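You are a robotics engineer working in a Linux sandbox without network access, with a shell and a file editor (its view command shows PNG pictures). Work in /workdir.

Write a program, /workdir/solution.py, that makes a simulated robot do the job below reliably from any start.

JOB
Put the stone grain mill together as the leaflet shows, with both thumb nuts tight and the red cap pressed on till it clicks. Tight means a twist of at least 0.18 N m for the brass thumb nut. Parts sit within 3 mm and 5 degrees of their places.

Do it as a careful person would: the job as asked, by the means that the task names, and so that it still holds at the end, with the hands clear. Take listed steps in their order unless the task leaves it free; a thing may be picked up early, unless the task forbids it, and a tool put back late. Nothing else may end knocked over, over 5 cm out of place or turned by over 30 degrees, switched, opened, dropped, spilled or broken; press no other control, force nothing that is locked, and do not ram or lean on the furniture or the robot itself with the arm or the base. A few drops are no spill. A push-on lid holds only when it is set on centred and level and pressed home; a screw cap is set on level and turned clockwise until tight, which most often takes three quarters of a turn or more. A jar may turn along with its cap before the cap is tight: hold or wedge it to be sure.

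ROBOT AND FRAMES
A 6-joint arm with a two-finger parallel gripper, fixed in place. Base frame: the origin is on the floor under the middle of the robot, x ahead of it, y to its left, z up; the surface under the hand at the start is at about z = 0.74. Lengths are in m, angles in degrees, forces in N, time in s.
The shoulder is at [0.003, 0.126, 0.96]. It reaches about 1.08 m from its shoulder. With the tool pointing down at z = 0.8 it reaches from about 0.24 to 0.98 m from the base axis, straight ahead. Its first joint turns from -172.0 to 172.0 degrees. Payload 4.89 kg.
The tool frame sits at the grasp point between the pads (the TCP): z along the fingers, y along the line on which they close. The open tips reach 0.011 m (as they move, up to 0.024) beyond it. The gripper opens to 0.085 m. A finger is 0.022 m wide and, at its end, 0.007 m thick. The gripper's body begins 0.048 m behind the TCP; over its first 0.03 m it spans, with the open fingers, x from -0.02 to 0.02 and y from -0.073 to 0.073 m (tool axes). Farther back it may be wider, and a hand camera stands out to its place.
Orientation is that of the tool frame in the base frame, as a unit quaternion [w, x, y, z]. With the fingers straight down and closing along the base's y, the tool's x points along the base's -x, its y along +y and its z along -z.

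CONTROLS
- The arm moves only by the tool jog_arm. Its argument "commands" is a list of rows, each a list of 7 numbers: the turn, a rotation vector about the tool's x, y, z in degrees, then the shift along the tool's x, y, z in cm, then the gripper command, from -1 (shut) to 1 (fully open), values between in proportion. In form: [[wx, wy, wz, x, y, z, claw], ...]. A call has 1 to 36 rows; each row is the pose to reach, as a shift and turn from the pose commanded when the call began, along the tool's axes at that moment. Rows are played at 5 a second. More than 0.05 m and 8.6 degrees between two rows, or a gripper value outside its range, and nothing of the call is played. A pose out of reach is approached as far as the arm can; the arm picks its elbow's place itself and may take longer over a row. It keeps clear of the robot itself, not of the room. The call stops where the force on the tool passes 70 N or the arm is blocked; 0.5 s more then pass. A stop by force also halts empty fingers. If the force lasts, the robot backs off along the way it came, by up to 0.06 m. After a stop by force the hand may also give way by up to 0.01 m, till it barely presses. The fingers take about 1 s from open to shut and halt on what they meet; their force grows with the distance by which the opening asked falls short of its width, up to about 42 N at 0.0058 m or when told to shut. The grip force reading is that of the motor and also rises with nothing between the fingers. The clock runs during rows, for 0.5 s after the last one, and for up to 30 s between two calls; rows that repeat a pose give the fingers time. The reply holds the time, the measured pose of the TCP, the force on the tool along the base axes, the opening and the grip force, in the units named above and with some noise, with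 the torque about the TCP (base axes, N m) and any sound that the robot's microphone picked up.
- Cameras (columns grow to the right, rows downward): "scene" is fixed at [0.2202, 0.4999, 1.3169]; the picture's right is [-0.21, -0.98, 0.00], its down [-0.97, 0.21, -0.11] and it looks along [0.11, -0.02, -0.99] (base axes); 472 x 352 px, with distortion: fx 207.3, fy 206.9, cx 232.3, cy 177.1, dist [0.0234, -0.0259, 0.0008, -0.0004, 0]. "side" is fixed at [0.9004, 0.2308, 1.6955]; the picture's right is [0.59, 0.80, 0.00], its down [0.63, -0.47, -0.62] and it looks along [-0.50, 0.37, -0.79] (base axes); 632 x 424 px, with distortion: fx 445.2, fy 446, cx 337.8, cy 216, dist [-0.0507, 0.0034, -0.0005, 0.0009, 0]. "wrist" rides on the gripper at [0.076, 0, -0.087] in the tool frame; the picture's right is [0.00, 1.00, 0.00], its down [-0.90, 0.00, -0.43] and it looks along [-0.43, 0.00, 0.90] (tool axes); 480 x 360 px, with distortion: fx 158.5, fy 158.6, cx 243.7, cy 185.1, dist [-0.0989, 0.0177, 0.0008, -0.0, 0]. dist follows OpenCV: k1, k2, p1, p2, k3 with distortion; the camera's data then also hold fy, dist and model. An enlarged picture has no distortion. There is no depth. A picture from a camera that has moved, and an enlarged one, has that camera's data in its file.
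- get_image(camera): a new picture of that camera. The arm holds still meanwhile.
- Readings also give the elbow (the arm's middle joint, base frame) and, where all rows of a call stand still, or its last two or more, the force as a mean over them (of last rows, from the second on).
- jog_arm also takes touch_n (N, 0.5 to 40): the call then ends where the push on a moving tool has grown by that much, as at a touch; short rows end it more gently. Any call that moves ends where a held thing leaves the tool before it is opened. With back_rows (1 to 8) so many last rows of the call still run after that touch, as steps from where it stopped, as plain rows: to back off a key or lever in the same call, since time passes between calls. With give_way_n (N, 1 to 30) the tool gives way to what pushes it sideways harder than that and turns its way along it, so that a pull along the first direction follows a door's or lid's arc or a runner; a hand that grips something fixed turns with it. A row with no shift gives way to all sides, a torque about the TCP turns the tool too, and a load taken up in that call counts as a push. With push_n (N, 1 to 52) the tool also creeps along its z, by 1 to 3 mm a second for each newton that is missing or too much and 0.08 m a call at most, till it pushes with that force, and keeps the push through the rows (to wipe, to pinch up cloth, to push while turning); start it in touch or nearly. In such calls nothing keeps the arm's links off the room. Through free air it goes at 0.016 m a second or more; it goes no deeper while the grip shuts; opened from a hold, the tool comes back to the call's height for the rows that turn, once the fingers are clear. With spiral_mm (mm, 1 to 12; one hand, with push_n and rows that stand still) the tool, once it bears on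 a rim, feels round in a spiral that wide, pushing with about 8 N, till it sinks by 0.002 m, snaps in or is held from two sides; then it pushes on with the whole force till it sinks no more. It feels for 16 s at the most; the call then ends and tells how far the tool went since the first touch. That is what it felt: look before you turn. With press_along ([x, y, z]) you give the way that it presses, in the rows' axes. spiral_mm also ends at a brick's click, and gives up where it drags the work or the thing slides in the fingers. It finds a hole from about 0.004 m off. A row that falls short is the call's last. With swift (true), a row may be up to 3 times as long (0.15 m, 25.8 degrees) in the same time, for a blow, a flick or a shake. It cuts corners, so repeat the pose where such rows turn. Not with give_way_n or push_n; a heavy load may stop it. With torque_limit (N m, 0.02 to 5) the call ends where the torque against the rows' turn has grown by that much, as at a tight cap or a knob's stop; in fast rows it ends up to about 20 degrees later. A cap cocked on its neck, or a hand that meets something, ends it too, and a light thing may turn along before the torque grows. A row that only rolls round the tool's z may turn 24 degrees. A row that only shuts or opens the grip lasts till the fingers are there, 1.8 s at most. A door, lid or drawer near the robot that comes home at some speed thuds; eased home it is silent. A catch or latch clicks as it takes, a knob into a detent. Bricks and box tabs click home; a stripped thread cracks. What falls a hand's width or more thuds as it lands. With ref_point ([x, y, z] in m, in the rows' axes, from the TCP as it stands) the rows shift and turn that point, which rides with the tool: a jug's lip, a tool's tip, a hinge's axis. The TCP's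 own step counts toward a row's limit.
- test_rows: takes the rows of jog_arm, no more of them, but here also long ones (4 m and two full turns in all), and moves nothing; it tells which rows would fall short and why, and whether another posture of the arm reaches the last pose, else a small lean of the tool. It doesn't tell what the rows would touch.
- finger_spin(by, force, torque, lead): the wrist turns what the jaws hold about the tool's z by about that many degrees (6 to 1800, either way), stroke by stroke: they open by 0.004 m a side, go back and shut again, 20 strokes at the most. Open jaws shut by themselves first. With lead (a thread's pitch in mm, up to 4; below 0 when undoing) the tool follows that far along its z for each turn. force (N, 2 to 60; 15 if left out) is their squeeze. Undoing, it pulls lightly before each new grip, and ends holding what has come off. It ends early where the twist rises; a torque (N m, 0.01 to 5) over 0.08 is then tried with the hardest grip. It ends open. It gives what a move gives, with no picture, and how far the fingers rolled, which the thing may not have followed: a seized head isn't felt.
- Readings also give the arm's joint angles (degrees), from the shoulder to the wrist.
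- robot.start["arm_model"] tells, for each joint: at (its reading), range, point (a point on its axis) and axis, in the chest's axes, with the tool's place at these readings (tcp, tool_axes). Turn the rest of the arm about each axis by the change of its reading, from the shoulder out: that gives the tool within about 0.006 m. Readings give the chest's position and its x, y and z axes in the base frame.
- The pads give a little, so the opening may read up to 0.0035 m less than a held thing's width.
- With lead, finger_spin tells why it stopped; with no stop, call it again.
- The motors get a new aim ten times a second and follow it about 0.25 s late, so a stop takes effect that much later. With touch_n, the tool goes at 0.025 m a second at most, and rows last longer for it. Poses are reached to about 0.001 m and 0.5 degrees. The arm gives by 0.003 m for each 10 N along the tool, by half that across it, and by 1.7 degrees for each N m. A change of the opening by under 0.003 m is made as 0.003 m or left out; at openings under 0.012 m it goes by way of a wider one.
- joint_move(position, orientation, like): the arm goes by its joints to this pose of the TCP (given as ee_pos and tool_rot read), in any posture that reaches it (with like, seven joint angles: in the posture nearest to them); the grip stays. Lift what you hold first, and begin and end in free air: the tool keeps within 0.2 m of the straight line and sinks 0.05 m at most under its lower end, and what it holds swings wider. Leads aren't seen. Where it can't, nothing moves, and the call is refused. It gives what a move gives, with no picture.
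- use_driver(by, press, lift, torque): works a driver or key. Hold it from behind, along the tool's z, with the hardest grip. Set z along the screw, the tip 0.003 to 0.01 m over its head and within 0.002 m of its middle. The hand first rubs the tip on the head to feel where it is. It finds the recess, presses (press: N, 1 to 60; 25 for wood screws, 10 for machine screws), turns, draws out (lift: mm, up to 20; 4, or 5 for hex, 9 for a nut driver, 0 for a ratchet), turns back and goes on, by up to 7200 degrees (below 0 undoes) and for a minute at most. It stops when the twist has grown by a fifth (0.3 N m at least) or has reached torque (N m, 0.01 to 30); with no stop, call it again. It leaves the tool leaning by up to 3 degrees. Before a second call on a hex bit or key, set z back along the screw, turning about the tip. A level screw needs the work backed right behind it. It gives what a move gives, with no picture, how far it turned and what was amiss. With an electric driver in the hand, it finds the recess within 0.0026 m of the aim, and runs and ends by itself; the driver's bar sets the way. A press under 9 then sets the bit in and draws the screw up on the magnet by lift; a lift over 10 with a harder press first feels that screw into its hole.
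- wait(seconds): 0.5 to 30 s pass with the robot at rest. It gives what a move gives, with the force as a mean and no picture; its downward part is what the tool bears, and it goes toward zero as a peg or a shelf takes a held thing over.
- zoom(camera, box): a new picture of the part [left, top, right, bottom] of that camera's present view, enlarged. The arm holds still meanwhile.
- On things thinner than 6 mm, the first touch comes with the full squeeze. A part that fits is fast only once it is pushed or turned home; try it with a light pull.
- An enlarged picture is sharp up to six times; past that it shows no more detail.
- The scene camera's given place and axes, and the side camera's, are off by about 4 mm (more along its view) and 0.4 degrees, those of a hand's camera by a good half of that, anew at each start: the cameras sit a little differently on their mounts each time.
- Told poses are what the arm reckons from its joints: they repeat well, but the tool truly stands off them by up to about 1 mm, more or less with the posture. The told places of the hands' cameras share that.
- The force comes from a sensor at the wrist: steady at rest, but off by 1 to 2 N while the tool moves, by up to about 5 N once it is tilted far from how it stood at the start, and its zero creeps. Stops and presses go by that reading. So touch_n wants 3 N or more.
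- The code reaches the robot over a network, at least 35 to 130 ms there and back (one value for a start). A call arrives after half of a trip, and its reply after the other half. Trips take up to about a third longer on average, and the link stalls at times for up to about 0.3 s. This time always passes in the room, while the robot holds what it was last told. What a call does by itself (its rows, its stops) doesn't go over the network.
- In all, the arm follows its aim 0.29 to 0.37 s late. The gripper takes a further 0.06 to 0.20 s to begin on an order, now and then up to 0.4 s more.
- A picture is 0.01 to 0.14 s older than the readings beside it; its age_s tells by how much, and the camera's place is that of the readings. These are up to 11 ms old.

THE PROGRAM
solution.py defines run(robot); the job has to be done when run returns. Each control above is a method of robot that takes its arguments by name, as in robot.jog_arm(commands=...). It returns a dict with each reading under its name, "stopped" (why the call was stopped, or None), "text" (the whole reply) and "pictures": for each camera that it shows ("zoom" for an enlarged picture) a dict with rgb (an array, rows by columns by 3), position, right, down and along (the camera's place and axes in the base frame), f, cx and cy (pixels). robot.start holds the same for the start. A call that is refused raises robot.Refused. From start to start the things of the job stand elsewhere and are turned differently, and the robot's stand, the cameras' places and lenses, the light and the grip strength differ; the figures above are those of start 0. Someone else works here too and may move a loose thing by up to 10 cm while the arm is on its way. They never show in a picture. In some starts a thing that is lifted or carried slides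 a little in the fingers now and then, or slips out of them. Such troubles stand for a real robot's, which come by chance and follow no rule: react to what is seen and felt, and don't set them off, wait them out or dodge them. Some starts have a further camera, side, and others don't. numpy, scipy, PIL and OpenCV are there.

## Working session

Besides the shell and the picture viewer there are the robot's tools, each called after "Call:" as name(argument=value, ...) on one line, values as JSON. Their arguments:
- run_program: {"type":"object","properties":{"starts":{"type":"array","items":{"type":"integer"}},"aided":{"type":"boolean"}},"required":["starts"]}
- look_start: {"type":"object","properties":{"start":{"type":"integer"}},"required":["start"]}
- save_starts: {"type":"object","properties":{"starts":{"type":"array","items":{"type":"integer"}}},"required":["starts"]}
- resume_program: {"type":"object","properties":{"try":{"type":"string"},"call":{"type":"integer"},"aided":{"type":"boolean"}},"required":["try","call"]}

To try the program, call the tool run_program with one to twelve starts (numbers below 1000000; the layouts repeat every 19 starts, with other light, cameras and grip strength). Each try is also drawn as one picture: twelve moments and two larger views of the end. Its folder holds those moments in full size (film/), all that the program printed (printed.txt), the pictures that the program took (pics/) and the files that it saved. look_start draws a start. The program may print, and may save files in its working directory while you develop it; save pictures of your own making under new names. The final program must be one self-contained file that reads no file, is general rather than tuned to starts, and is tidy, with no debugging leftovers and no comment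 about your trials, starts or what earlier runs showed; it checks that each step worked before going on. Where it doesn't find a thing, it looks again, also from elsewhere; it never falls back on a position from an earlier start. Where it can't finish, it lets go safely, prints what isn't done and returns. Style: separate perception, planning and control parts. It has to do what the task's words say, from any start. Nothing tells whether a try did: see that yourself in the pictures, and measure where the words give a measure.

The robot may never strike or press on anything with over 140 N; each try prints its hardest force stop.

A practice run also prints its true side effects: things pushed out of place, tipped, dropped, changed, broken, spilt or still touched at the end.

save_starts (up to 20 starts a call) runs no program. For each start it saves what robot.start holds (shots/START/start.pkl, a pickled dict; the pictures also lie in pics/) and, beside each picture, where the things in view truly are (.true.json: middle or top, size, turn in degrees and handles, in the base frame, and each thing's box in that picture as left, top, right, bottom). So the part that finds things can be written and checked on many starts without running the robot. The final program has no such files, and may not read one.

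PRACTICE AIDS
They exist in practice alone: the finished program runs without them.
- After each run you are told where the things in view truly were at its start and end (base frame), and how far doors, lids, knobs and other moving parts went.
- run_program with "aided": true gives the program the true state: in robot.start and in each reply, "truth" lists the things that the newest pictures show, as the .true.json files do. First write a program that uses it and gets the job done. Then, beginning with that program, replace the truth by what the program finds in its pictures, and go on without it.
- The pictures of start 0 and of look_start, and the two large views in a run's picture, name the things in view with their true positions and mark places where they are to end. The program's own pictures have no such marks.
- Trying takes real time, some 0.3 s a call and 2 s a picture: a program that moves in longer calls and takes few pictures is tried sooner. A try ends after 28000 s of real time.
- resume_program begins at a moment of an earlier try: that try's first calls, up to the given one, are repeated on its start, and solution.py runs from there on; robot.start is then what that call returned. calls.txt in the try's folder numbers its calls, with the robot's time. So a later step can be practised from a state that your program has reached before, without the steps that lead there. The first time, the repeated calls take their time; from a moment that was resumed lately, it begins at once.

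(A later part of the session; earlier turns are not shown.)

```bash
cd /workdir && cat src/e_scene.py
```

```text
# ======================================================================================
# Perception: what stands where
# ======================================================================================

class Thing:
    """Something in the room. Its pose is kept relative to what bears it: the room (None), the stand or the arm.

    A missing thing keeps the pose in which it was last known. One that has tumbled may lie anyhow.
    """

    def __init__(self, model, pose=None):
        self.model, self.local, self.bearer, self.missing, self.tumbled = model, pose, None, pose is None, False

    @property
    def pose(self):
        return self.local if self.bearer is None else self.bearer.pose @ self.local

    @property
    def middle(self):
        return carry(self.pose, self.model.body.middle)

    @property
    def skin(self):
        return carry(self.pose, self.model.body.skin(6 * MM))

    def put(self, pose, bearer=None):
        self.local, self.bearer, self.missing = pose if bearer is None else inv(bearer.pose) @ pose, bearer, False

    def lose(self):
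        self.put(self.pose)
        self.missing, self.tumbled = True, self.model is not STAND


def solids_of(things):
    return [(thing.model.body, thing.pose) for thing in things]


class Find(namedtuple("Find", "model pose edges paint shown")):
    """A fitted pose, how well the pictures bear out its edges and its paints, and what share of it they show."""

    @property
    def plainness(self):
        """How plainly the edges show, allowing for the faint ones of the spindle, which mirrors the room."""
        return self.edges + 0.1 * (self.model is SPINDLE)

    @property
    def telling(self):
        """Whether enough of the shape shows to tell it; any straight edge may pass for a bit of the spindle."""
        return self.shown > {STAND: 0.1, SPINDLE: 0.35}.get(self.model, 0.2)

    @property
    def sure(self):
        return self.plainness > 0.5 and self.paint > 0.25 and self.telling

    @property
    def score(self):
        return np.nan_to_num(self.edges) + 0.3 * self.paint


def best_of(finds):
    return max(finds, key=lambda find: find.score)


def level_pivot(model, pose):
    """The frame in the middle of a model that has the room's axes."""
    return inv(pose) @ shift(*carry(pose, model.body.middle))


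def examine(model, pose, views, spreads, reach=0.0, pivot=None, others=()):
    """Fit a model with the first of the spreads, or with a later, looser one that does clearly better."""
    pivot = level_pivot(model, pose) if pivot is None else pivot
    best, support = None, np.nan
    for spread in spreads:
        fitted, edges = fit(model, pose, views, spread, reach, pivot, others)
        if best is None or edges > support + 0.025:
            best, support = fitted, edges
    shown = max(len(Sighting(view, model, best, others)) for view in views) / sum(len(edge[0]) for edge in model.edges)
    return Find(model, best, support, paint_support(model, best, views, others), shown)


def improve(find, views, spread, changes, pivot=None, others=()):
    """Fit anew after each of some changes to a find's pose, for as long as one of them does clearly better."""
    for _ in range(3):
        frame = level_pivot(find.model, find.pose) if pivot is None else pivot
        best = best_of([examine(find.model, find.pose @ frame @ change @ inv(frame), views, [spread], 3 * MM, pivot,
                                others) for change in changes])
        if best.score < find.score + 0.02 or best.shown < 0.6 * find.shown:
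            break
        find = best
    return find


class Grip:
    """Keeps track of how a part sits between the pads, where it may slide and swing."""

    FREE, CLOSE = leeway(2, 0.7, 4, 1, 5, 1), leeway(0.7, 0.7, 0.3, 0.4, 0.5, 0.7)
    SLIDES = [*[shift(z=z * MM) for z in (3, 7, 12)], *[turn("y", angle) for angle in (5, -5, 12, -12, 20, -20)]]

    def __init__(self, thing, tool, width):
        self.thing, self.seen, self.edges = thing, None, 0.0
        self.pinch = shift(z=tip_reach(width) - 5 * MM) @ turn("y", np.arcsin(-tool[2, 0]) / DEGREE)

    @property
    def sights(self):
        """The (point, radius) balls that have to be pictured."""
        if self.thing.model is SPINDLE:
            return [(carry(self.thing.pose, z * MM * UP), 30 * MM) for z in (14, 155)]
        return [(self.thing.middle, self.thing.model.body.radius + 10 * MM)]

    def update(self, views, others):
        """Correct the part's pose; whether it has slid since the last look. If it isn't seen, it has tumbled."""
        thing, pivot = self.thing, inv(self.thing.local) @ self.pinch
        tool, slid = thing.bearer.pose, False
        find = free = examine(thing.model, thing.pose, views, [self.FREE], 6 * MM, pivot, others)
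        if self.seen is not None:
            find = examine(thing.model, tool @ self.seen, views, [self.CLOSE], 0.0, pivot, others)
        if not find.edges > max(0.45, self.edges - 0.06, free.edges - 0.08):
            free = improve(free, views, self.FREE, self.SLIDES, pivot, others)
            find = find if find.edges > free.edges - 0.08 else free
        thing.tumbled = not find.edges > 0.38
        if thing.tumbled:
            return True
        if self.seen is not None:
            sightings = [Sighting(view, thing.model, find.pose) for view in views]
            slid = any(len(seen) and seen.apart(find.pose, tool @ self.seen) > 0.9 * MM for seen in sightings)
        if slid:
            thing.local = inv(tool) @ find.pose @ inv(self.seen) @ thing.local
        self.seen, self.edges = inv(tool) @ find.pose, find.edges
        pose, edges = fit(thing.model, thing.pose, views, self.CLOSE, 2 * MM, pivot, others)
        thing.put(pose if edges > find.edges - 0.1 else find.pose, thing.bearer)
        return slid


class Scene:
    """The things of the job, as last seen."""

    RESTING = leeway(4, 4, 0.8, 0.3, 0.3, 5), leeway(4, 4, 4, 4, 4, 5)
    TWISTS = [turn("z", 4), turn("z", -4)]
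    TILTS = [*[turn(axis, angle) for axis in "xy" for angle in (12, -12)], shift(z=6 * MM), shift(z=-6 * MM), *TWISTS]
    # Shifts by which a large rectangle may be mistaken, when some other straight edge is taken for one of its own.
    SHIFTS = [shift(*way * 15 * MM * count) for way in np.eye(3)[:2] for count in (-4, -3, -2, -1, 1, 2, 3, 4)]
    # Turns by which a part may be mistaken from afar.
    LOOKALIKES = {SPINDLE: (22, 45, 67), RUNNER: range(15, 180, 15)}
    # Heights above the board, in mm, at which a fallen part is looked for: anywhere, and on the mill.
    LOW_LIFTS, HIGH_LIFTS = (0, -12, 10, 20, 32), (62, 72, 82, 101, 120, 132, 146, 166, 184)

    def __init__(self):
        self.camera = Camera()
        self.fixtures = self.board, self.table, self.leaflet = Thing(BOARD), Thing(TABLE), Thing(LEAFLET)
        self.board.local = shift(z=TABLE_HEIGHT + 11 * MM)
        self.stand, self.holder = Thing(STAND), Thing(HOLDER)
        self.parts = [Thing(model) for model in (DRAWER, BUSH, BED, SPINDLE, RING, RUNNER, CASING, HOPPER,
                                                 SLEEVE, SLEEVE, BRIDGE, NUT, NUT, CRANK, CAP)]
        self.drawer = self.parts[0]
        # For each model, the places at which it was taken to be and couldn't be had.
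        self.doubts = defaultdict(list)

    @property
    def ground(self):
        return self.board.pose[2, 3]

    @property
    def loose(self):
        """The things that stand by themselves, found or not."""
        return [thing for thing in (self.stand, self.holder, *self.parts) if thing.bearer is None]

    @property
    def missing(self):
        return [thing for thing in self.loose if thing.missing]

    @property
    def mill(self):
        return [self.stand, *[part for part in self.parts if part.bearer is self.stand]]

    def fitted(self, model):
        return next(thing for thing in self.mill if thing.model is model)

    def standing(self, *without):
        """Everything with a known place that isn't in the hand."""
        return [thing for thing in (*self.fixtures, self.stand, self.holder, *self.parts)
                if thing.bearer in (None, self.stand) and not (thing.bearer or thing).missing and thing not in without]

    def hiding(self, *without):
        return solids_of(self.standing(self.board, self.table, *without))

    def find_board(self, views, base):
        """Look for the board all round the robot's base. Its y is made to point away from the robot."""
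        mosaic = Mosaic(views, base[:2] - 1.1, base[:2] + 1.1, self.ground, cell=6 * MM)
        spread = leeway(10, 10, 3, 0, 0, 3)
        find = best_of([examine(BOARD, pose, views, [spread], 10 * MM) for pose in mosaic.likely_poses(BOARD, 0, 4)])
        find = improve(find, views, spread, self.SHIFTS, SAME)
        if find.edges > 0.45 and find.paint > 0.3:
            self._set_board(max(BOARD.turned(find.pose), key=lambda pose: pose[:3, 1] @ (pose[:3, 3] - base)))

    def _set_board(self, pose):
        self.board.put(pose)
        self.table.put(pose)

    def refit_board(self, views, z_spread):
        """Correct the board's pose, and take its colour as the measure for all others."""
        spread = leeway(8, 8, z_spread, 0, 0, 2)
        find = examine(BOARD, self.board.pose, views, [spread], 10 * MM, SAME)
        self._set_board(improve(find, views, spread, self.SHIFTS, SAME).pose)
        points = carry(self.board.pose, grid(spaced(-0.4, 0.4, 0.02), spaced(-0.15, 0.15, 0.02), [0]))
        colours = [view.sample(view.pixels(points))[view.shows(points)] for view in views]
        self.camera.board_colour = np.median(np.vstack(colours), axis=0)

    def find_leaflet(self, views):
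        behind, yaw = carry(self.board.pose, np.array([0, 0.3, -7 * MM])), heading(self.board.pose)
        mosaic = Mosaic(views, behind[:2] - 0.7, behind[:2] + 0.7, behind[2], cell=5 * MM)
        spread = leeway(12, 12, 2, 0, 0, 5)
        find = best_of([examine(LEAFLET, pose, views, [spread], 15 * MM)
                        for pose in mosaic.likely_poses(LEAFLET, 0, 12, (yaw - 40, yaw + 40))])
        find = improve(find, views, spread, self.SHIFTS + self.TWISTS, SAME)
        if find.edges > 0.6:
            self.leaflet.put(find.pose)

    def calibrate(self, views):
        """Find the camera's true place, the stand's front and the board's height from views all round the stand."""
        for reach in (8 * MM, 0.0):
            pose, _ = fit(STAND, self.stand.pose, views, leeway(6, 6, 6, 0.1, 0.1, 2), reach, camera=self.camera)
            find = best_of([examine(STAND, pose @ turn("z", yaw), views, [leeway(2, 2, 2, 0.1, 0.1, 1)])
                            for yaw in (0, 180)])
            self.stand.put(find.pose)
        if find.sure:
            self._set_board(shift(z=find.pose[2, 3] - self.ground) @ self.board.pose)
        self.stand.missing = not find.sure

    def search(self, views, things, near=None):
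        """Look for missing things near a point, or all over the board."""
        corners = carry(self.board.pose, grid([-0.5, 0.5], [-0.22, 0.3], [0])) if near is None else [near]
        margin = 0.0 if near is None else 0.22
        patches = [(np.min(corners, axis=0) - margin, np.max(corners, axis=0) + margin, self.LOW_LIFTS)]
        if not self.stand.missing and any(thing.tumbled for thing in things):
            patches.append((self.stand.middle - 0.12, self.stand.middle + 0.12, self.HIGH_LIFTS))
        known = self.hiding() if any(thing.tumbled for thing in things) else ()
        mosaics = [(Mosaic(views, low[:2], high[:2], self.ground, known=known), lifts) for low, high, lifts in patches]
        kinds = {thing.model: thing for thing in sorted(things, key=lambda thing: thing.tumbled)}
        finds = [find for thing in kinds.values() for find in self._finds(thing, self._guesses(thing, mosaics), views)]
        for find in sorted(map(self._discounted, finds), key=lambda find: -find.score):
            wanted = [thing for thing in things if thing.missing and thing.model is find.model]
            if wanted and find.sure and self._is_possible(find):
                wanted[0].put(find.pose)

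    def doubt(self, thing):
        """Count a thing as missing, and hold its place against it. A part that misleads twice may have tumbled."""
        self.doubts[thing.model].append(thing.middle)
        thing.missing = True
        thing.tumbled |= thing in self.parts and len(self.doubts[thing.model]) > 1

    def _discounted(self, find):
        middle = carry(find.pose, find.model.body.middle)
        count = sum(norm(place - middle) < 15 * MM for place in self.doubts[find.model])
        return find._replace(edges=find.edges - 0.1 * count)

    def _guesses(self, thing, mosaics):
        """Poses in which a missing thing may be: where the mosaics suggest it, and where it was or has fallen."""
        model, poses = thing.model, []
        rests = range(len(model.rests)) if thing.tumbled or model is CRANK else [0]
        if model is SPINDLE and not self.holder.missing:
            poses += [self.holder.pose @ shift(z=4 * MM) @ turn("z", yaw) for yaw in (0, *self.LOOKALIKES[SPINDLE])]
        if thing.tumbled:
            poses += [pose for mosaic, lifts in mosaics for lift in lifts for rest in rests
                      for pose in mosaic.likely_poses(model, rest, 2 if lift else 5, lift=lift * MM)]
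        elif not poses:
            poses += [pose for rest in rests for pose in mosaics[0][0].likely_poses(model, rest, 5)]
        if thing.local is None:
            return poses
        if model is STAND:
            poses = [pose @ turn("z", 180 * (pose[:3, 0] @ thing.pose[:3, 0] < 0)) for pose in poses]
        heights = spaced(0, 0.23, 6 * MM) + self.ground - thing.pose[2, 3] if thing.tumbled else [0]
        return poses + [shift(z=height) @ thing.pose for height in heights]

    def _finds(self, thing, poses, views):
        def hiding(pose):
            borne = [(part.model.body, pose @ part.local) for part in self.parts if part.bearer is thing]
            return borne + self.hiding(self.holder)

        finds = [examine(thing.model, pose, views, self.RESTING, 4 * MM, others=hiding(pose)) for pose in poses]
        if not thing.tumbled:
            return finds
        likely = [find for find in finds if find.shown > 0.2 and self._is_possible(find, 8 * MM)]
        likely = sorted(likely, key=lambda find: -self._weighed(find).score)[:4]
        finds += [improve(find, views, self.RESTING[1], self.TILTS, others=hiding(None)) for find in likely]
        return [self._weighed(find) for find in finds]

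    def _gaps(self, find, *without):
        """For each thing with a known place, how far the points of a find's skin are from it."""
        points = carry(find.pose, find.model.body.skin(5 * MM))
        return {thing: thing.model.body.distance(points, 0.02, thing.pose) for thing in self.standing(*without)}

    def _weighed(self, find, *without):
        """A find of a fallen part, allowing for where it lies: by itself it can be told even in the shade,
        while the leaflet's drawings may pass for it."""
        gaps = self._gaps(find, *without)
        touched = {thing for thing in gaps if gaps[thing].min() < 3 * MM}
        alone = bool(touched) and touched <= {self.board, self.table}
        return find._replace(edges=find.edges + 0.06 * alone - 0.15 * np.mean(gaps.get(self.leaflet, 1) < 12 * MM))

    def _has_hole_for(self, thing, find):
        if thing is self.stand and find.model in (BUSH, SPINDLE):
            x, y, z = (find.pose - thing.pose)[:3, 3] / MM
            return np.hypot(x, y) < 8 and z > PLATE - 16 and find.pose[2, 2] > 0.7
        return thing is self.holder and find.model in (SPINDLE, CRANK)

    def _is_possible(self, find, slack=0.0):
        """Whether a find rests on something and is clear of what is known; parts may nest on the mill."""
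        gaps, middle = self._gaps(find), carry(find.pose, find.model.body.middle)
        for thing in gaps:
            nests = thing in (*self.mill, self.holder) and thing.model is not find.model
            allowed = slack + (5 * MM if thing in (self.board, self.table) else 2 * MM * nests)
            twin = norm(thing.middle - middle) < 8 * MM and not nests
            if (twin or np.mean(gaps[thing] < -allowed) > 0.03) and not self._has_hole_for(thing, find):
                return False
        return any(gap.min() < 9 * MM + slack for gap in gaps.values())

    def confirm(self, thing, views):
        """Correct the pose of a loose thing from close views; it counts as missing if they don't show it there."""
        model, others = thing.model, self.hiding(thing, self.holder)
        turns = [about(model.body.middle, turn("z", yaw)) for yaw in self.LOOKALIKES.get(model, ())]
        turns += [model.flip] if thing.tumbled and model in (BUSH, SPINDLE, NUT, CAP) else []
        find = examine(model, thing.pose, views, self.RESTING, 6 * MM, others=others)
        if thing.tumbled or not find.edges > 0.56:
            find = improve(find, views, self.RESTING[1], self.TILTS if thing.tumbled else self.TWISTS, others=others)
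        find = best_of([find, *[examine(model, find.pose @ change, views, self.RESTING, 4 * MM, others=others)
                                for change in turns]])
        find = self._weighed(find, thing) if thing.tumbled else find
        if find.plainness > 0.5 and find.paint > 0.1 and find.telling:
            thing.put(find.pose)
        else:
            self.doubt(thing)
        return not thing.missing

    def review(self, view, around):
        """Whether a view bears out the loose things near a point; any that it should show and doesn't is missing."""
        near = [thing for thing in self.loose
                if not thing.missing and norm((thing.middle - around)[:2]) < 0.22 and thing is not self.holder]
        for thing in near:
            find = examine(thing.model, thing.pose, [view], [leeway(2, 2, 1, 0.3, 0.3, 2)], 3 * MM,
                           others=self.hiding(thing, self.holder))
            thing.missing = find.shown > (0.15 if thing is self.stand else 0.4) and find.score < 0.42
        return not any(thing.missing for thing in near)

    def confirm_stand(self, wide, close):
        """Correct the stand's pose from a wide view and close ones; it counts as missing if they don't show it."""
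        stand, spread = self.stand, leeway(3, 3, 0.5, 0.05, 0.05, 2)
        level, others = shift(*stand.pose[:2, 3], self.ground) @ turn("z", heading(stand.pose)), self.hiding(stand)
        find = examine(STAND, level, [wide, *close], [spread], others=others)
        if not find.edges > 0.56:
            rough = examine(STAND, level, [wide], [leeway(6, 6, 0.5, 0.05, 0.05, 4)], 12 * MM, others=others)
            find = best_of([find, examine(STAND, rough.pose, [wide, *close], [spread], others=others)])
            find = improve(find, [wide, *close], spread, self.TWISTS, others=others)
        stand.missing = not find.edges > 0.4
        if not stand.missing:
            stand.put(find.pose)
        return not stand.missing

    def refine_guide(self, part, views):
        """Correct the pose of a fitted part within the play that it has."""
        spread = leeway(0.6, 0.6, 0.5, 0.3, 0.3, 4) if part.model is SPINDLE else leeway(0.7, 0.7, 0.5, 0.1, 0.1, 0)
        find = examine(part.model, part.pose, views, [spread], 4 * MM, SAME, self.hiding(part))
        if find.edges > 0.4:
            part.put(find.pose, self.stand)

    def find_fitted(self, part, views, way, left):
        """The best fit for a part on the mill, which is tried as it was left, cocked, and shifted along its way out,
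        or back along it if it had some of its way left to go."""
        spread = leeway(0.4, 2, 0.1, 0.05, 0.05, 0.2) if part is self.drawer else leeway(1.5, 1.5, 2, 1, 1, 2)
        shifts = [shift(*offset * MM * way) for offset in (4, 10, -4, -10) if offset > 0 or left > 1.5 * MM]
        others = self.hiding(part)
        find = examine(part.model, part.pose, views, [spread], 3 * MM, SAME, others)
        find = improve(find, views, spread, shifts, SAME, others)
        if part is not self.drawer and not find.plainness > 0.58:
            find = improve(find, views, self.RESTING[1], self.TILTS, others=others)
        return find
```

```bash
cd /workdir && cat src/i_worker.py src/j_job.py
```

```text
# ======================================================================================
# Control: looking, picking up and setting down
# ======================================================================================

class Worker:
    """The arm at work in the scene."""

    ATTEMPTS = 12
    # Where, in notches of the arm across the way in, a part is tried if it doesn't go in at once.
    PROBES = sorted((probe for probe in grid(range(-2, 3), range(-2, 3)) if 0 < norm(probe) < 2.5), key=norm)

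    def __init__(self, robot):
        self.arm, self.scene, self.kinematics = Arm(robot), Scene(), Kinematics(robot.start)
        self.planner = Planner(self.kinematics, self.scene, self.arm)
        self.router = Router(self.kinematics, self.scene, self.arm)
        self.held = self.hold = self.grip = None
        self.setback, self.setbacks_in_hand = None, 0

    def persist(self, action, *arguments):
        """Carry out an action, and begin it anew after each setback."""
        for _ in range(self.ATTEMPTS):
            try:
                if self.setback:
                    print(f"Trying again: {self.setback}.")
                    self.regroup()
                return action(*arguments)
            except Setback as setback:
                self.setback = setback
        raise self.setback

    def regroup(self):
        """After a setback, note what has become of the held part, draw back into free air and see what was met."""
        setback, self.setback = self.setback, None
        self.setbacks_in_hand += 1
        if self.held and (self.held is self.scene.stand or isinstance(setback, Dropped)):
            self.let_go().lose()
        self.rise()
        if isinstance(setback, Bumped) and not self.scene.stand.missing:
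            self.rise(0.25)
            view = self.look(self.scene.stand.middle, 1)
            self.scene.review(view, self.arm.pose[:3, 3])
            self.scene.confirm_stand(view, [])

    def travel(self, goal):
        route = self.router.route(goal)
        if route is None:
            raise Setback("there is no clear way for the arm")
        flight, descent = route
        self.arm.aim = self.arm.pose
        if not (self.arm.follow(flight) and self.arm.follow(descent, touch_n=10)):
            raise Bumped(f"the arm was stopped on its way: {self.arm.reading['stopped']}")

    def rise(self, height=0.0):
        """Lift a held part clear of the mill, or the empty hand a little, and go on to that height above the board."""
        arm = self.arm
        arm.aim = arm.pose
        for offset in self.planner.way_clear(self.held) if self.held else ():
            if offset.any() and not arm.slide(self.router.within_reach(offset), touch_n=8):
                raise Setback(f"the {self.abandon().model.name} doesn't come free")
        lift = max(height - self.router.headroom(arm.pose), 0 if self.held else self.planner.HOVER)
        if lift:
            arm.slide(self.router.within_reach(lift * UP))

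    def set_fingers(self, opening):
        """Open or shut the empty hand, rising first to where the fingers have room for that."""
        for _ in range(5):
            if opening == self.arm.opening or self.router.has_room(opening):
                break
            self.rise()
        self.arm.set_opening(opening)

    def look(self, point, radius, at_held=False):
        blockers = [(hand_body(self.arm.width), self.arm.pose)]
        blockers += solids_of([self.held]) if self.held and not at_held else []
        return View(self.arm.picture(point, radius), self.scene.camera, blockers)

    def look_from_above(self, spots, height, radius):
        """Views of (target, way of looking, way that is down in the picture) spots, as far as they can be had."""
        views = []
        for target, way, down in spots:
            pose = self.router.viewpoint(target, height, way, down)
            if pose is not None and self.router.route(pose):
                self.travel(pose)
                views.append(self.look(target, radius))
        if not views:
            raise Setback("no place is found to look from")
        return views

    def look_around(self, target, yaws, height, radius):
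        outwards = unit((target - self.kinematics.root) * [1, 1, 0])
        downs = [carry(turn("z", yaw), outwards) for yaw in yaws]
        return self.look_from_above([(target, unit(-UP - 0.35 * np.cos(2.8 * index + 1) * down), down)
                                     for index, down in enumerate(downs)], height, radius)

    def sweep_board(self, offset=0.0):
        board = self.scene.board.pose
        rows = [([-0.3, -0.1, 0.1, 0.3], -0.05, 0.4, 0.21), ([0.27, 0, -0.27], 0.13, 0.45, 0.28)]
        return [view for places, y, height, radius in rows for view in self.look_from_above(
            [(carry(board, np.array([x + offset, y - offset, 0])), -UP, board[:3, 1]) for x in places], height, radius)]

    def look_closely(self, tool, thing, focus, radius, frame):
        """Views from near a tool pose of a thing round a focus; each takes in the frame, a (point, radius) ball."""
        views = []
        for pose in self.router.outlooks(tool, thing, focus, radius):
            self.travel(pose)
            views.append(self.look(*frame))
        if not views:
            raise Setback(f"no place is found from which to look at the {thing.model.name}")
        return views

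    def survey(self):
        """Find the board, calibrate the camera on the stand, and find everything else."""
        scene, base, wide = self.scene, self.kinematics.root * [1, 1, 0], []
        outwards = unit((self.arm.pose[:3, 3] - base) * [1, 1, 0])
        scene.board.missing = scene.stand.missing = True
        self.rise(0.34)
        for yaws in ((35, 0, -35), (-70, -15, 15, 70), (105, 0, -105)):
            if scene.board.missing:
                ways = [carry(turn("z", yaw), outwards) for yaw in yaws]
                spots = [(base + 0.62 * way + scene.ground * UP, -UP, way) for way in ways]
                wide += self.look_from_above(spots, 0.55, 1)
                scene.find_board(wide, base)
        if scene.board.missing:
            raise Setback("the board with the parts isn't found")
        views = self.sweep_board()
        scene.refit_board(views, 5)
        scene.search(views, [scene.stand])
        if not scene.stand.missing:
            scene.calibrate(self.look_around(scene.stand.middle - 0.02 * UP, (-130, -65, 0, 65, 130), 0.3, 0.115))
        if scene.stand.missing:
            raise Setback("the stand isn't found")
        scene.refit_board(views, 0)
        scene.find_leaflet(views + wide)
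        if scene.leaflet.missing:
            scene.find_leaflet(views + self.sweep_board(-0.04))
        scene.search(views, [scene.holder])
        scene.search(views, scene.missing)

    def find_missing(self):
        """Look for whatever is missing: near its last place, then all over the board, then once more from elsewhere."""
        scene = self.scene
        if scene.missing:
            self.rise(0.28)
        for thing in scene.missing:
            if thing.missing and thing.local is not None:
                last = thing.middle * [1, 1, 0] + scene.ground * UP
                scene.search(self.look_around(last, (-60, 0, 60), 0.42, 0.22), scene.missing, last)
        for offset in (0.04, -0.04):
            if scene.missing:
                scene.search(self.sweep_board(offset), scene.missing)
            for thing in scene.missing:
                thing.tumbled = thing in scene.parts
        for thing in scene.missing:
            scene.doubts[thing.model].clear()
        if scene.stand.missing:
            raise Setback("the stand isn't found")

    def check_surroundings(self, point):
        if not self.scene.review(self.look(point, 1), point):
            raise Setback("things aren't where they were")

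    def plan_transfer(self, thing, seat):
        transfer = self.planner.transfer(thing, seat)
        if transfer is None or transfer.blockers:
            raise Setback(f"there is no room to take the {thing.model.name}")
        return transfer

    def grasp(self, thing, seat):
        """Take hold of a thing so that it can go to the seat, after a close look at it and at what stands round it."""
        arm, hover, radius = self.arm, shift(z=self.planner.HOVER), thing.model.body.radius + 15 * MM
        self.set_fingers(OPEN)
        _, hold, pose, tool, *_ = self.plan_transfer(thing, seat)
        views = self.look_closely(hover @ tool, thing, carry(pose, hold.at[:3, 3]), 2 * radius, (thing.middle, radius))
        if not self.scene.confirm(thing, views):
            raise Setback(f"the {thing.model.name} isn't where it was")
        _, hold, pose, tool, *_ = self.plan_transfer(thing, seat)
        self.set_fingers(hold.wide)
        self.travel(hover @ tool)
        arm.trim(hover @ tool, 0 * UP)
        self.check_surroundings(thing.middle)
        arm.glide(tool, touch_n=3)
        if norm((arm.pose - tool)[:3, 3]) > 2.5 * MM:
            raise Setback(f"the fingers met something on their way to the {thing.model.name}")
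        arm.set_opening(0)
        if not max(hold.width - 4.5 * MM, 1.5 * MM) < arm.width < hold.width + 3 * MM:
            arm.set_opening(hold.wide)
            self.scene.doubt(thing)
            raise Setback(f"the fingers missed the {thing.model.name}")
        self.scene.doubts[thing.model].clear()
        thing.put(hold.centred(pose, arm.pose), arm)
        self.held, self.hold, self.grip = thing, hold, Grip(thing, arm.pose, hold.width)
        arm.loaded, self.setbacks_in_hand = True, 0

    def pick(self, thing, seat):
        self.grasp(thing, seat)
        self.measure_held()
        self.rise()

    def measure_held(self):
        """See how the held part sits in the fingers; whether it has slid since the last look."""
        slid = self.grip.update([self.look(*ball, at_held=True) for ball in self.grip.sights], self.scene.hiding())
        if self.held.tumbled:
            raise Setback(f"the {self.held.model.name} isn't seen in the fingers")
        return slid

    def let_go(self, bearer=None):
        """Open the fingers; the thing that they held."""
        thing, self.held = self.held, None
        thing.put(thing.pose, bearer)
        thing.tumbled = thing.pose[2, 2] < 0.9
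        self.arm.set_opening(self.hold.loose)
        return thing

    def abandon(self):
        """Lower the held part till it bears, however it sits in the fingers, and let go; the thing that was held."""
        self.arm.slide(-(self.router.headroom(self.arm.pose) + 30 * MM) * UP, 4 * MM, touch_n=4)
        thing = self.let_go()
        thing.lose()
        return thing

    def tool_for(self, seat):
        tool = self.planner.delivery(self.held, self.hold, seat)
        if tool is None:
            raise Setback(f"the {self.held.model.name} can't be brought to its place")
        return tool

    def approach(self, seat):
        """Bring the held part over a seat, and see that all is as it was, there and in the fingers."""
        self.travel(seat.way[-1] @ self.tool_for(seat))
        self.check_surroundings(seat.poses[0][:3, 3])
        self.measure_held()

    def lower(self, seat):
        """Lower the held part into a seat till it bears, trying a little aside where it catches.

        A part that won't go the last few millimetres is left to settle by itself."""
        arm, part, tool, caught = self.arm, self.held, self.tool_for(seat), np.inf
        place, across = tool @ part.local, arm.NOTCH * np.array([np.cross(tool[:3, 1], UP), tool[:3, 1]])
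        mouth = shift(z=5 * MM - self.planner.STANDOFF) @ seat.way[-1] @ tool
        self.travel(mouth)
        arm.trim(mouth, part.local[:3, 3])
        while True:
            arm.slide(((place - arm.aim @ part.local)[2, 3] - 2.5 * MM) * UP, 2 * MM, touch_n=5)
            short = (part.pose - place)[2, 3]
            if 1.8 * MM < short < caught - 2 * MM:
                slid = self.measure_held()
                short = caught = (part.pose - place)[2, 3]
                above = shift(z=short + 2 * MM) @ place @ inv(part.local) if slid else shift(z=2 * MM) @ arm.pose
                probes = [np.zeros(2)] * slid + self.PROBES
            if short <= 1.8 * MM or short < 9 * MM and not probes:
                return
            if not probes:
                raise Setback(f"the {part.model.name} doesn't go down to its place")
            lifted = shift(z=2 * MM) @ arm.aim
            arm.follow([lifted, lifted, *straight(lifted, shift(*probes.pop(0) @ across) @ above, 5 * MM)])

    def set_down(self, seat):
        """Put the held part down in a waiting place: on the board, or in a hole of the holder."""
        holder = self.scene.holder
        if not holder.missing and holder not in seat.avoid:
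            before, hole = holder.pose, seat.poses[0][:3, 3] + 16 * MM * UP
            above = seat.way[-1] @ self.tool_for(seat)
            if not self.scene.confirm(holder, self.look_closely(above, holder, hole, 35 * MM, (hole, 60 * MM))):
                raise Setback("the holder isn't where it was")
            seat = seat._replace(poses=[holder.pose @ inv(before) @ pose for pose in seat.poses])
        self.approach(seat)
        self.lower(seat)
        self.let_go()
        self.rise()

    def move_aside(self, thing, goal=None):
        """Make the first move that gets a thing out of the way or, if a goal is given, handier for that goal."""
        move = self.planner.detour(thing, goal)
        if move is None:
            thing.tumbled, radius = True, thing.model.body.radius + 20 * MM
            seen = self.scene.confirm(thing, self.look_around(thing.middle, (-90, 0, 90), 0.27, radius))
            move = seen and self.planner.detour(thing, goal)
        if not move:
            self.scene.doubt(thing)
            raise Setback(f"no way is found to move the {thing.model.name}")
        self.pick(*move)
        self.set_down(move[1])

    def put_away(self):
        """Set the held part down in a waiting place or, if that can't be done, on any free spot."""
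        if not self.held.tumbled and self.setbacks_in_hand < 4:
            for seat in self.planner.parkings(self.held):
                if self.planner.delivery(self.held, self.hold, seat) is not None:
                    return self.set_down(seat)
        tool = self.router.over_spot(self.held, self.planner.free_spots(self.held))
        if tool is not None and self.router.route(tool):
            self.travel(tool)
        self.abandon()
        return self.rise()


# ======================================================================================
# Control: the job
# ======================================================================================

class Assembler(Worker):
    """Fits the parts to the mill."""

    NUT_PITCH = 1.25
    # The twists, in N m, that count as tight: the lower ones only after the fingers have slipped on the seated nut.
    NUT_TORQUES = 0.28, 0.25, 0.22, 0.2

    def __init__(self, robot):
        super().__init__(robot)
        # The part that is on the mill for each step, and the steps whose part has been pushed, screwed or pressed fast.
        self.placed, self.fast = {}, set()
        self.nut_torques = defaultdict(lambda: list(self.NUT_TORQUES))

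    def shift_stand(self):
        """Slide the stand, a stage at a time, if the work on it can't be done where it is."""
        stand, planner = self.scene.stand, self.planner
        for _ in range(20):
            seat = not planner.stand_suits(stand.pose) and planner.stand_stage()
            if not seat:
                break
            blockers = planner.transfer(stand, seat).blockers
            if blockers:
                self.move_aside(blockers[0])
            else:
                self.grasp(stand, seat)
                self.arm.glide(seat.poses[0] @ inv(stand.local), 4 * MM, touch_n=20)
                self.let_go().lose()
                self.find_missing()
        planner.stand_way = []

    def spares(self, step):
        """The loose parts that could serve for a step."""
        return [thing for thing in self.scene.loose if thing.model is step.model and not thing.missing]

    def fetch(self, step):
        """Pick up a part for the step, first moving what is in its way, or the part itself, to a waiting place."""
        planner = self.planner
        for _ in range(8):
            seat = planner.seat(step)
            options = [(planner.transfer(thing, seat), thing) for thing in self.spares(step)]
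            if not options:
                raise Setback(f"the {step.model.name} isn't found")
            transfer, thing = min(options, key=lambda option: option[0].cost if option[0] else np.inf)
            if transfer and not transfer.blockers:
                self.set_fingers(OPEN)
                self.line_up(step, transfer.give)
                return self.pick(thing, planner.seat(step))
            if transfer:
                self.move_aside(transfer.blockers[0])
            else:
                self.move_aside(thing, seat)
        raise Setback(f"no way is found to bring the {step.model.name} to its place")

    def confirm_stand(self, close):
        if not self.scene.confirm_stand(self.look(self.scene.stand.middle, 0.13), close):
            raise Setback("the mill isn't where it was")

    def line_up(self, step, tool):
        """Look at the step's place on the mill from close by, with the hand turned as it will be there."""
        guide, focus = self.scene.fitted(step.guide), carry(self.scene.stand.pose, step.focus)
        above = self.planner.seat(step).way[-1] @ tool
        close = self.look_closely(above, guide, focus, step.radius, (focus, step.radius))
        self.confirm_stand(close)
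        if guide.model is not STAND:
            self.scene.refine_guide(guide, close)

    def enter_drawer(self, step, seat):
        """Bring the flour catcher into its opening, as far as the fingers can go along."""
        arm, drawer, tool = self.arm, self.held, self.tool_for(seat)
        entry = [pose @ inv(drawer.local) for pose in drawer_entry(self.scene.stand.pose @ step.place)]
        self.travel(seat.way[-1] @ tool)
        if arm.glide(entry[0], touch_n=5):
            arm.trim(entry[0], carry(drawer.local, DRAWER_CORNER))
            arm.follow([row for pair in zip(entry, entry[1:]) for row in straight(*pair, 2 * MM, 2) + [pair[1]] * 2])
            for _ in range(3):
                if arm.glide(tool, 3 * MM, touch_n=4):
                    break
        if norm((tool - arm.pose)[:3, 3]) > 20 * MM:
            raise Setback("the flour catcher doesn't go in")

    def place(self, step):
        """Bring the held part to the mill and leave it there. One that slips out over its place may yet be in it."""
        part, seat = self.held, self.planner.seat(step)
        self.arm.clicked = False
        try:
            self.approach(seat)
            if step.model is DRAWER:
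                self.enter_drawer(step, seat)
            else:
                self.lower(seat)
            if step.model is CAP and self.press(15):
                self.fast.add(step)
        except Dropped:
            if norm((part.pose - seat.poses[0])[:2, 3]) > (45 * MM if step.model is DRAWER else 10 * MM):
                raise
        self.placed[step] = self.let_go(self.scene.stand)
        left = {DRAWER: step.way_left(part.local), NUT: step.drop * MM}.get(step.model, 0)
        part.local = shift(*left * step.way_out) @ step.place @ turn("z", heading(part.local))
        self.rise((step.entry + 10) * MM)

    def inspect(self, step):
        """Look at the step's part on the mill, and give its pose. One that sits amiss counts as loose again."""
        scene, part = self.scene, self.placed[step]
        radius = part.model.body.radius + 15 * MM
        views = self.look_closely(self.arm.pose, part, part.middle, 2 * radius, (part.middle, radius))
        for last_look in (False, True):
            views += self.look_around(part.middle, (-90, 0, 90), 0.27, radius) if last_look else []
            self.confirm_stand(views)
            find = scene.find_fitted(part, views, step.way_out, step.way_left(part.local))
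            local = inv(scene.stand.pose) @ find.pose
            if find.plainness > (0.42 if step.model is DRAWER else 0.53 - 0.05 * last_look) and step.takes(local):
                part.local = shift(*(step.way_left(local) - step.way_left(part.local)) * step.way_out) @ part.local
                return find.pose
        if step not in self.fast:
            self.placed.pop(step).lose()
        raise Setback(f"the {part.model.name} isn't seen in its place")

    def push_drawer(self, step, _):
        """Push the flour catcher home with the shut fingertips."""
        arm, drawer, home = self.arm, self.scene.drawer, self.planner.pushing(step)
        if home is None:
            raise Setback("the knob of the flour catcher can't be reached")
        way, out = self.scene.stand.pose[:3, 1], step.way_left(drawer.local) + 6 * MM
        self.set_fingers(0)
        self.travel(shift(*40 * MM * UP - out * way) @ home)
        if arm.slide(-40 * MM * UP, touch_n=4):
            arm.slide(out * way, 2 * MM, touch_n=3)
            drawer.local = step.place @ shift(y=(arm.pose - home)[:3, 3] @ way)
            self.fast.add(step)
            arm.slide(-6 * MM * way)
        self.rise()

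    def spin_nut(self, step, pose):
        """Spin a nut that sits on its post down, for a while or till it is tight."""
        arm, hold, nut, torques = self.arm, HOLDS[NUT][0], self.placed[step], self.nut_torques[step]
        tool = self.planner.over(pose, hold, nut)
        if tool is None:
            raise Setback("the thumb nut can't be reached from above")
        self.set_fingers(hold.wide)
        self.travel(shift(z=20 * MM) @ tool)
        arm.trim(shift(z=20 * MM) @ tool, 0 * UP)
        if not arm.glide(tool, touch_n=3):
            raise Setback("the fingers met something on their way to the thumb nut")
        stop = arm.spin(by=1800, force=25, lead=self.NUT_PITCH, torque=torques[0])
        if "torque asked" in (stop or ""):
            self.fast.add(step)
        elif step.way_left(nut.local) < MM and len(torques) > 1:
            torques.pop(0)
        self.rise()

    def press(self, force):
        """Press straight down with a force, unless there has been a click already; whether there has been one."""
        if not self.arm.clicked:
            self.arm.slide(-(4 + 0.4 * force) * MM * UP, MM, touch_n=force)
            self.arm.slide(0.3 * MM * (self.arm.force[2] - 2) * UP)
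        return self.arm.clicked

    def press_cap(self, step, pose):
        """Press the cap on with the shut fingertips."""
        tool = self.planner.over(pose, Hold(0, 0, 15, 0, 0), self.placed[step])
        if tool is None:
            raise Setback("the red cap can't be reached from above")
        self.set_fingers(0)
        self.travel(shift(z=20 * MM) @ tool)
        self.arm.glide(tool, 2 * MM, touch_n=3)
        if not (self.press(20) or self.press(36)):
            raise Setback("the red cap doesn't click")
        self.fast.add(step)
        self.rise()

    def do(self, step):
        """Carry out one step of the leaflet, or what is left of it after a setback."""
        if self.held and (self.held.model is not step.model or self.held.tumbled or self.setbacks_in_hand > 1):
            self.put_away()
        self.find_missing()
        for part in self.spares(step):
            if step.takes(inv(self.scene.stand.pose) @ part.pose):
                part.put(part.pose, self.scene.stand)
                self.placed[step] = part
        if self.held:
            self.line_up(step, self.tool_for(self.planner.seat(step)))
        elif step not in self.placed:
            if not self.placed:
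                self.shift_stand()
            self.fetch(step)
        if self.held:
            self.place(step)
        finish = {DRAWER: self.push_drawer, NUT: self.spin_nut, CAP: self.press_cap}.get(step.model)
        for _ in range(8):
            pose = self.inspect(step)
            if not finish or step in self.fast and step.way_left(self.placed[step].local) < 2 * MM:
                return
            finish(step, pose)
        raise Setback(f"the {step.model.name} doesn't go home")

    def withdraw(self):
        """Put down whatever is still held, and draw the hand back."""
        if self.held:
            self.put_away()
        self.rise(0.3)

    def assemble(self):
        steps = list(STEPS)
        try:
            self.persist(self.survey)
            while steps:
                self.persist(self.do, steps[0])
                steps.pop(0)
        except Setback as setback:
            print(f"Not done: {', '.join(step.model.name for step in steps)}; {setback}.")
        try:
            self.persist(self.withdraw)
        except Setback as setback:
            print(f"Not done: drawing the hand back; {setback}.")


def run(robot):
    Assembler(robot).assemble()
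```

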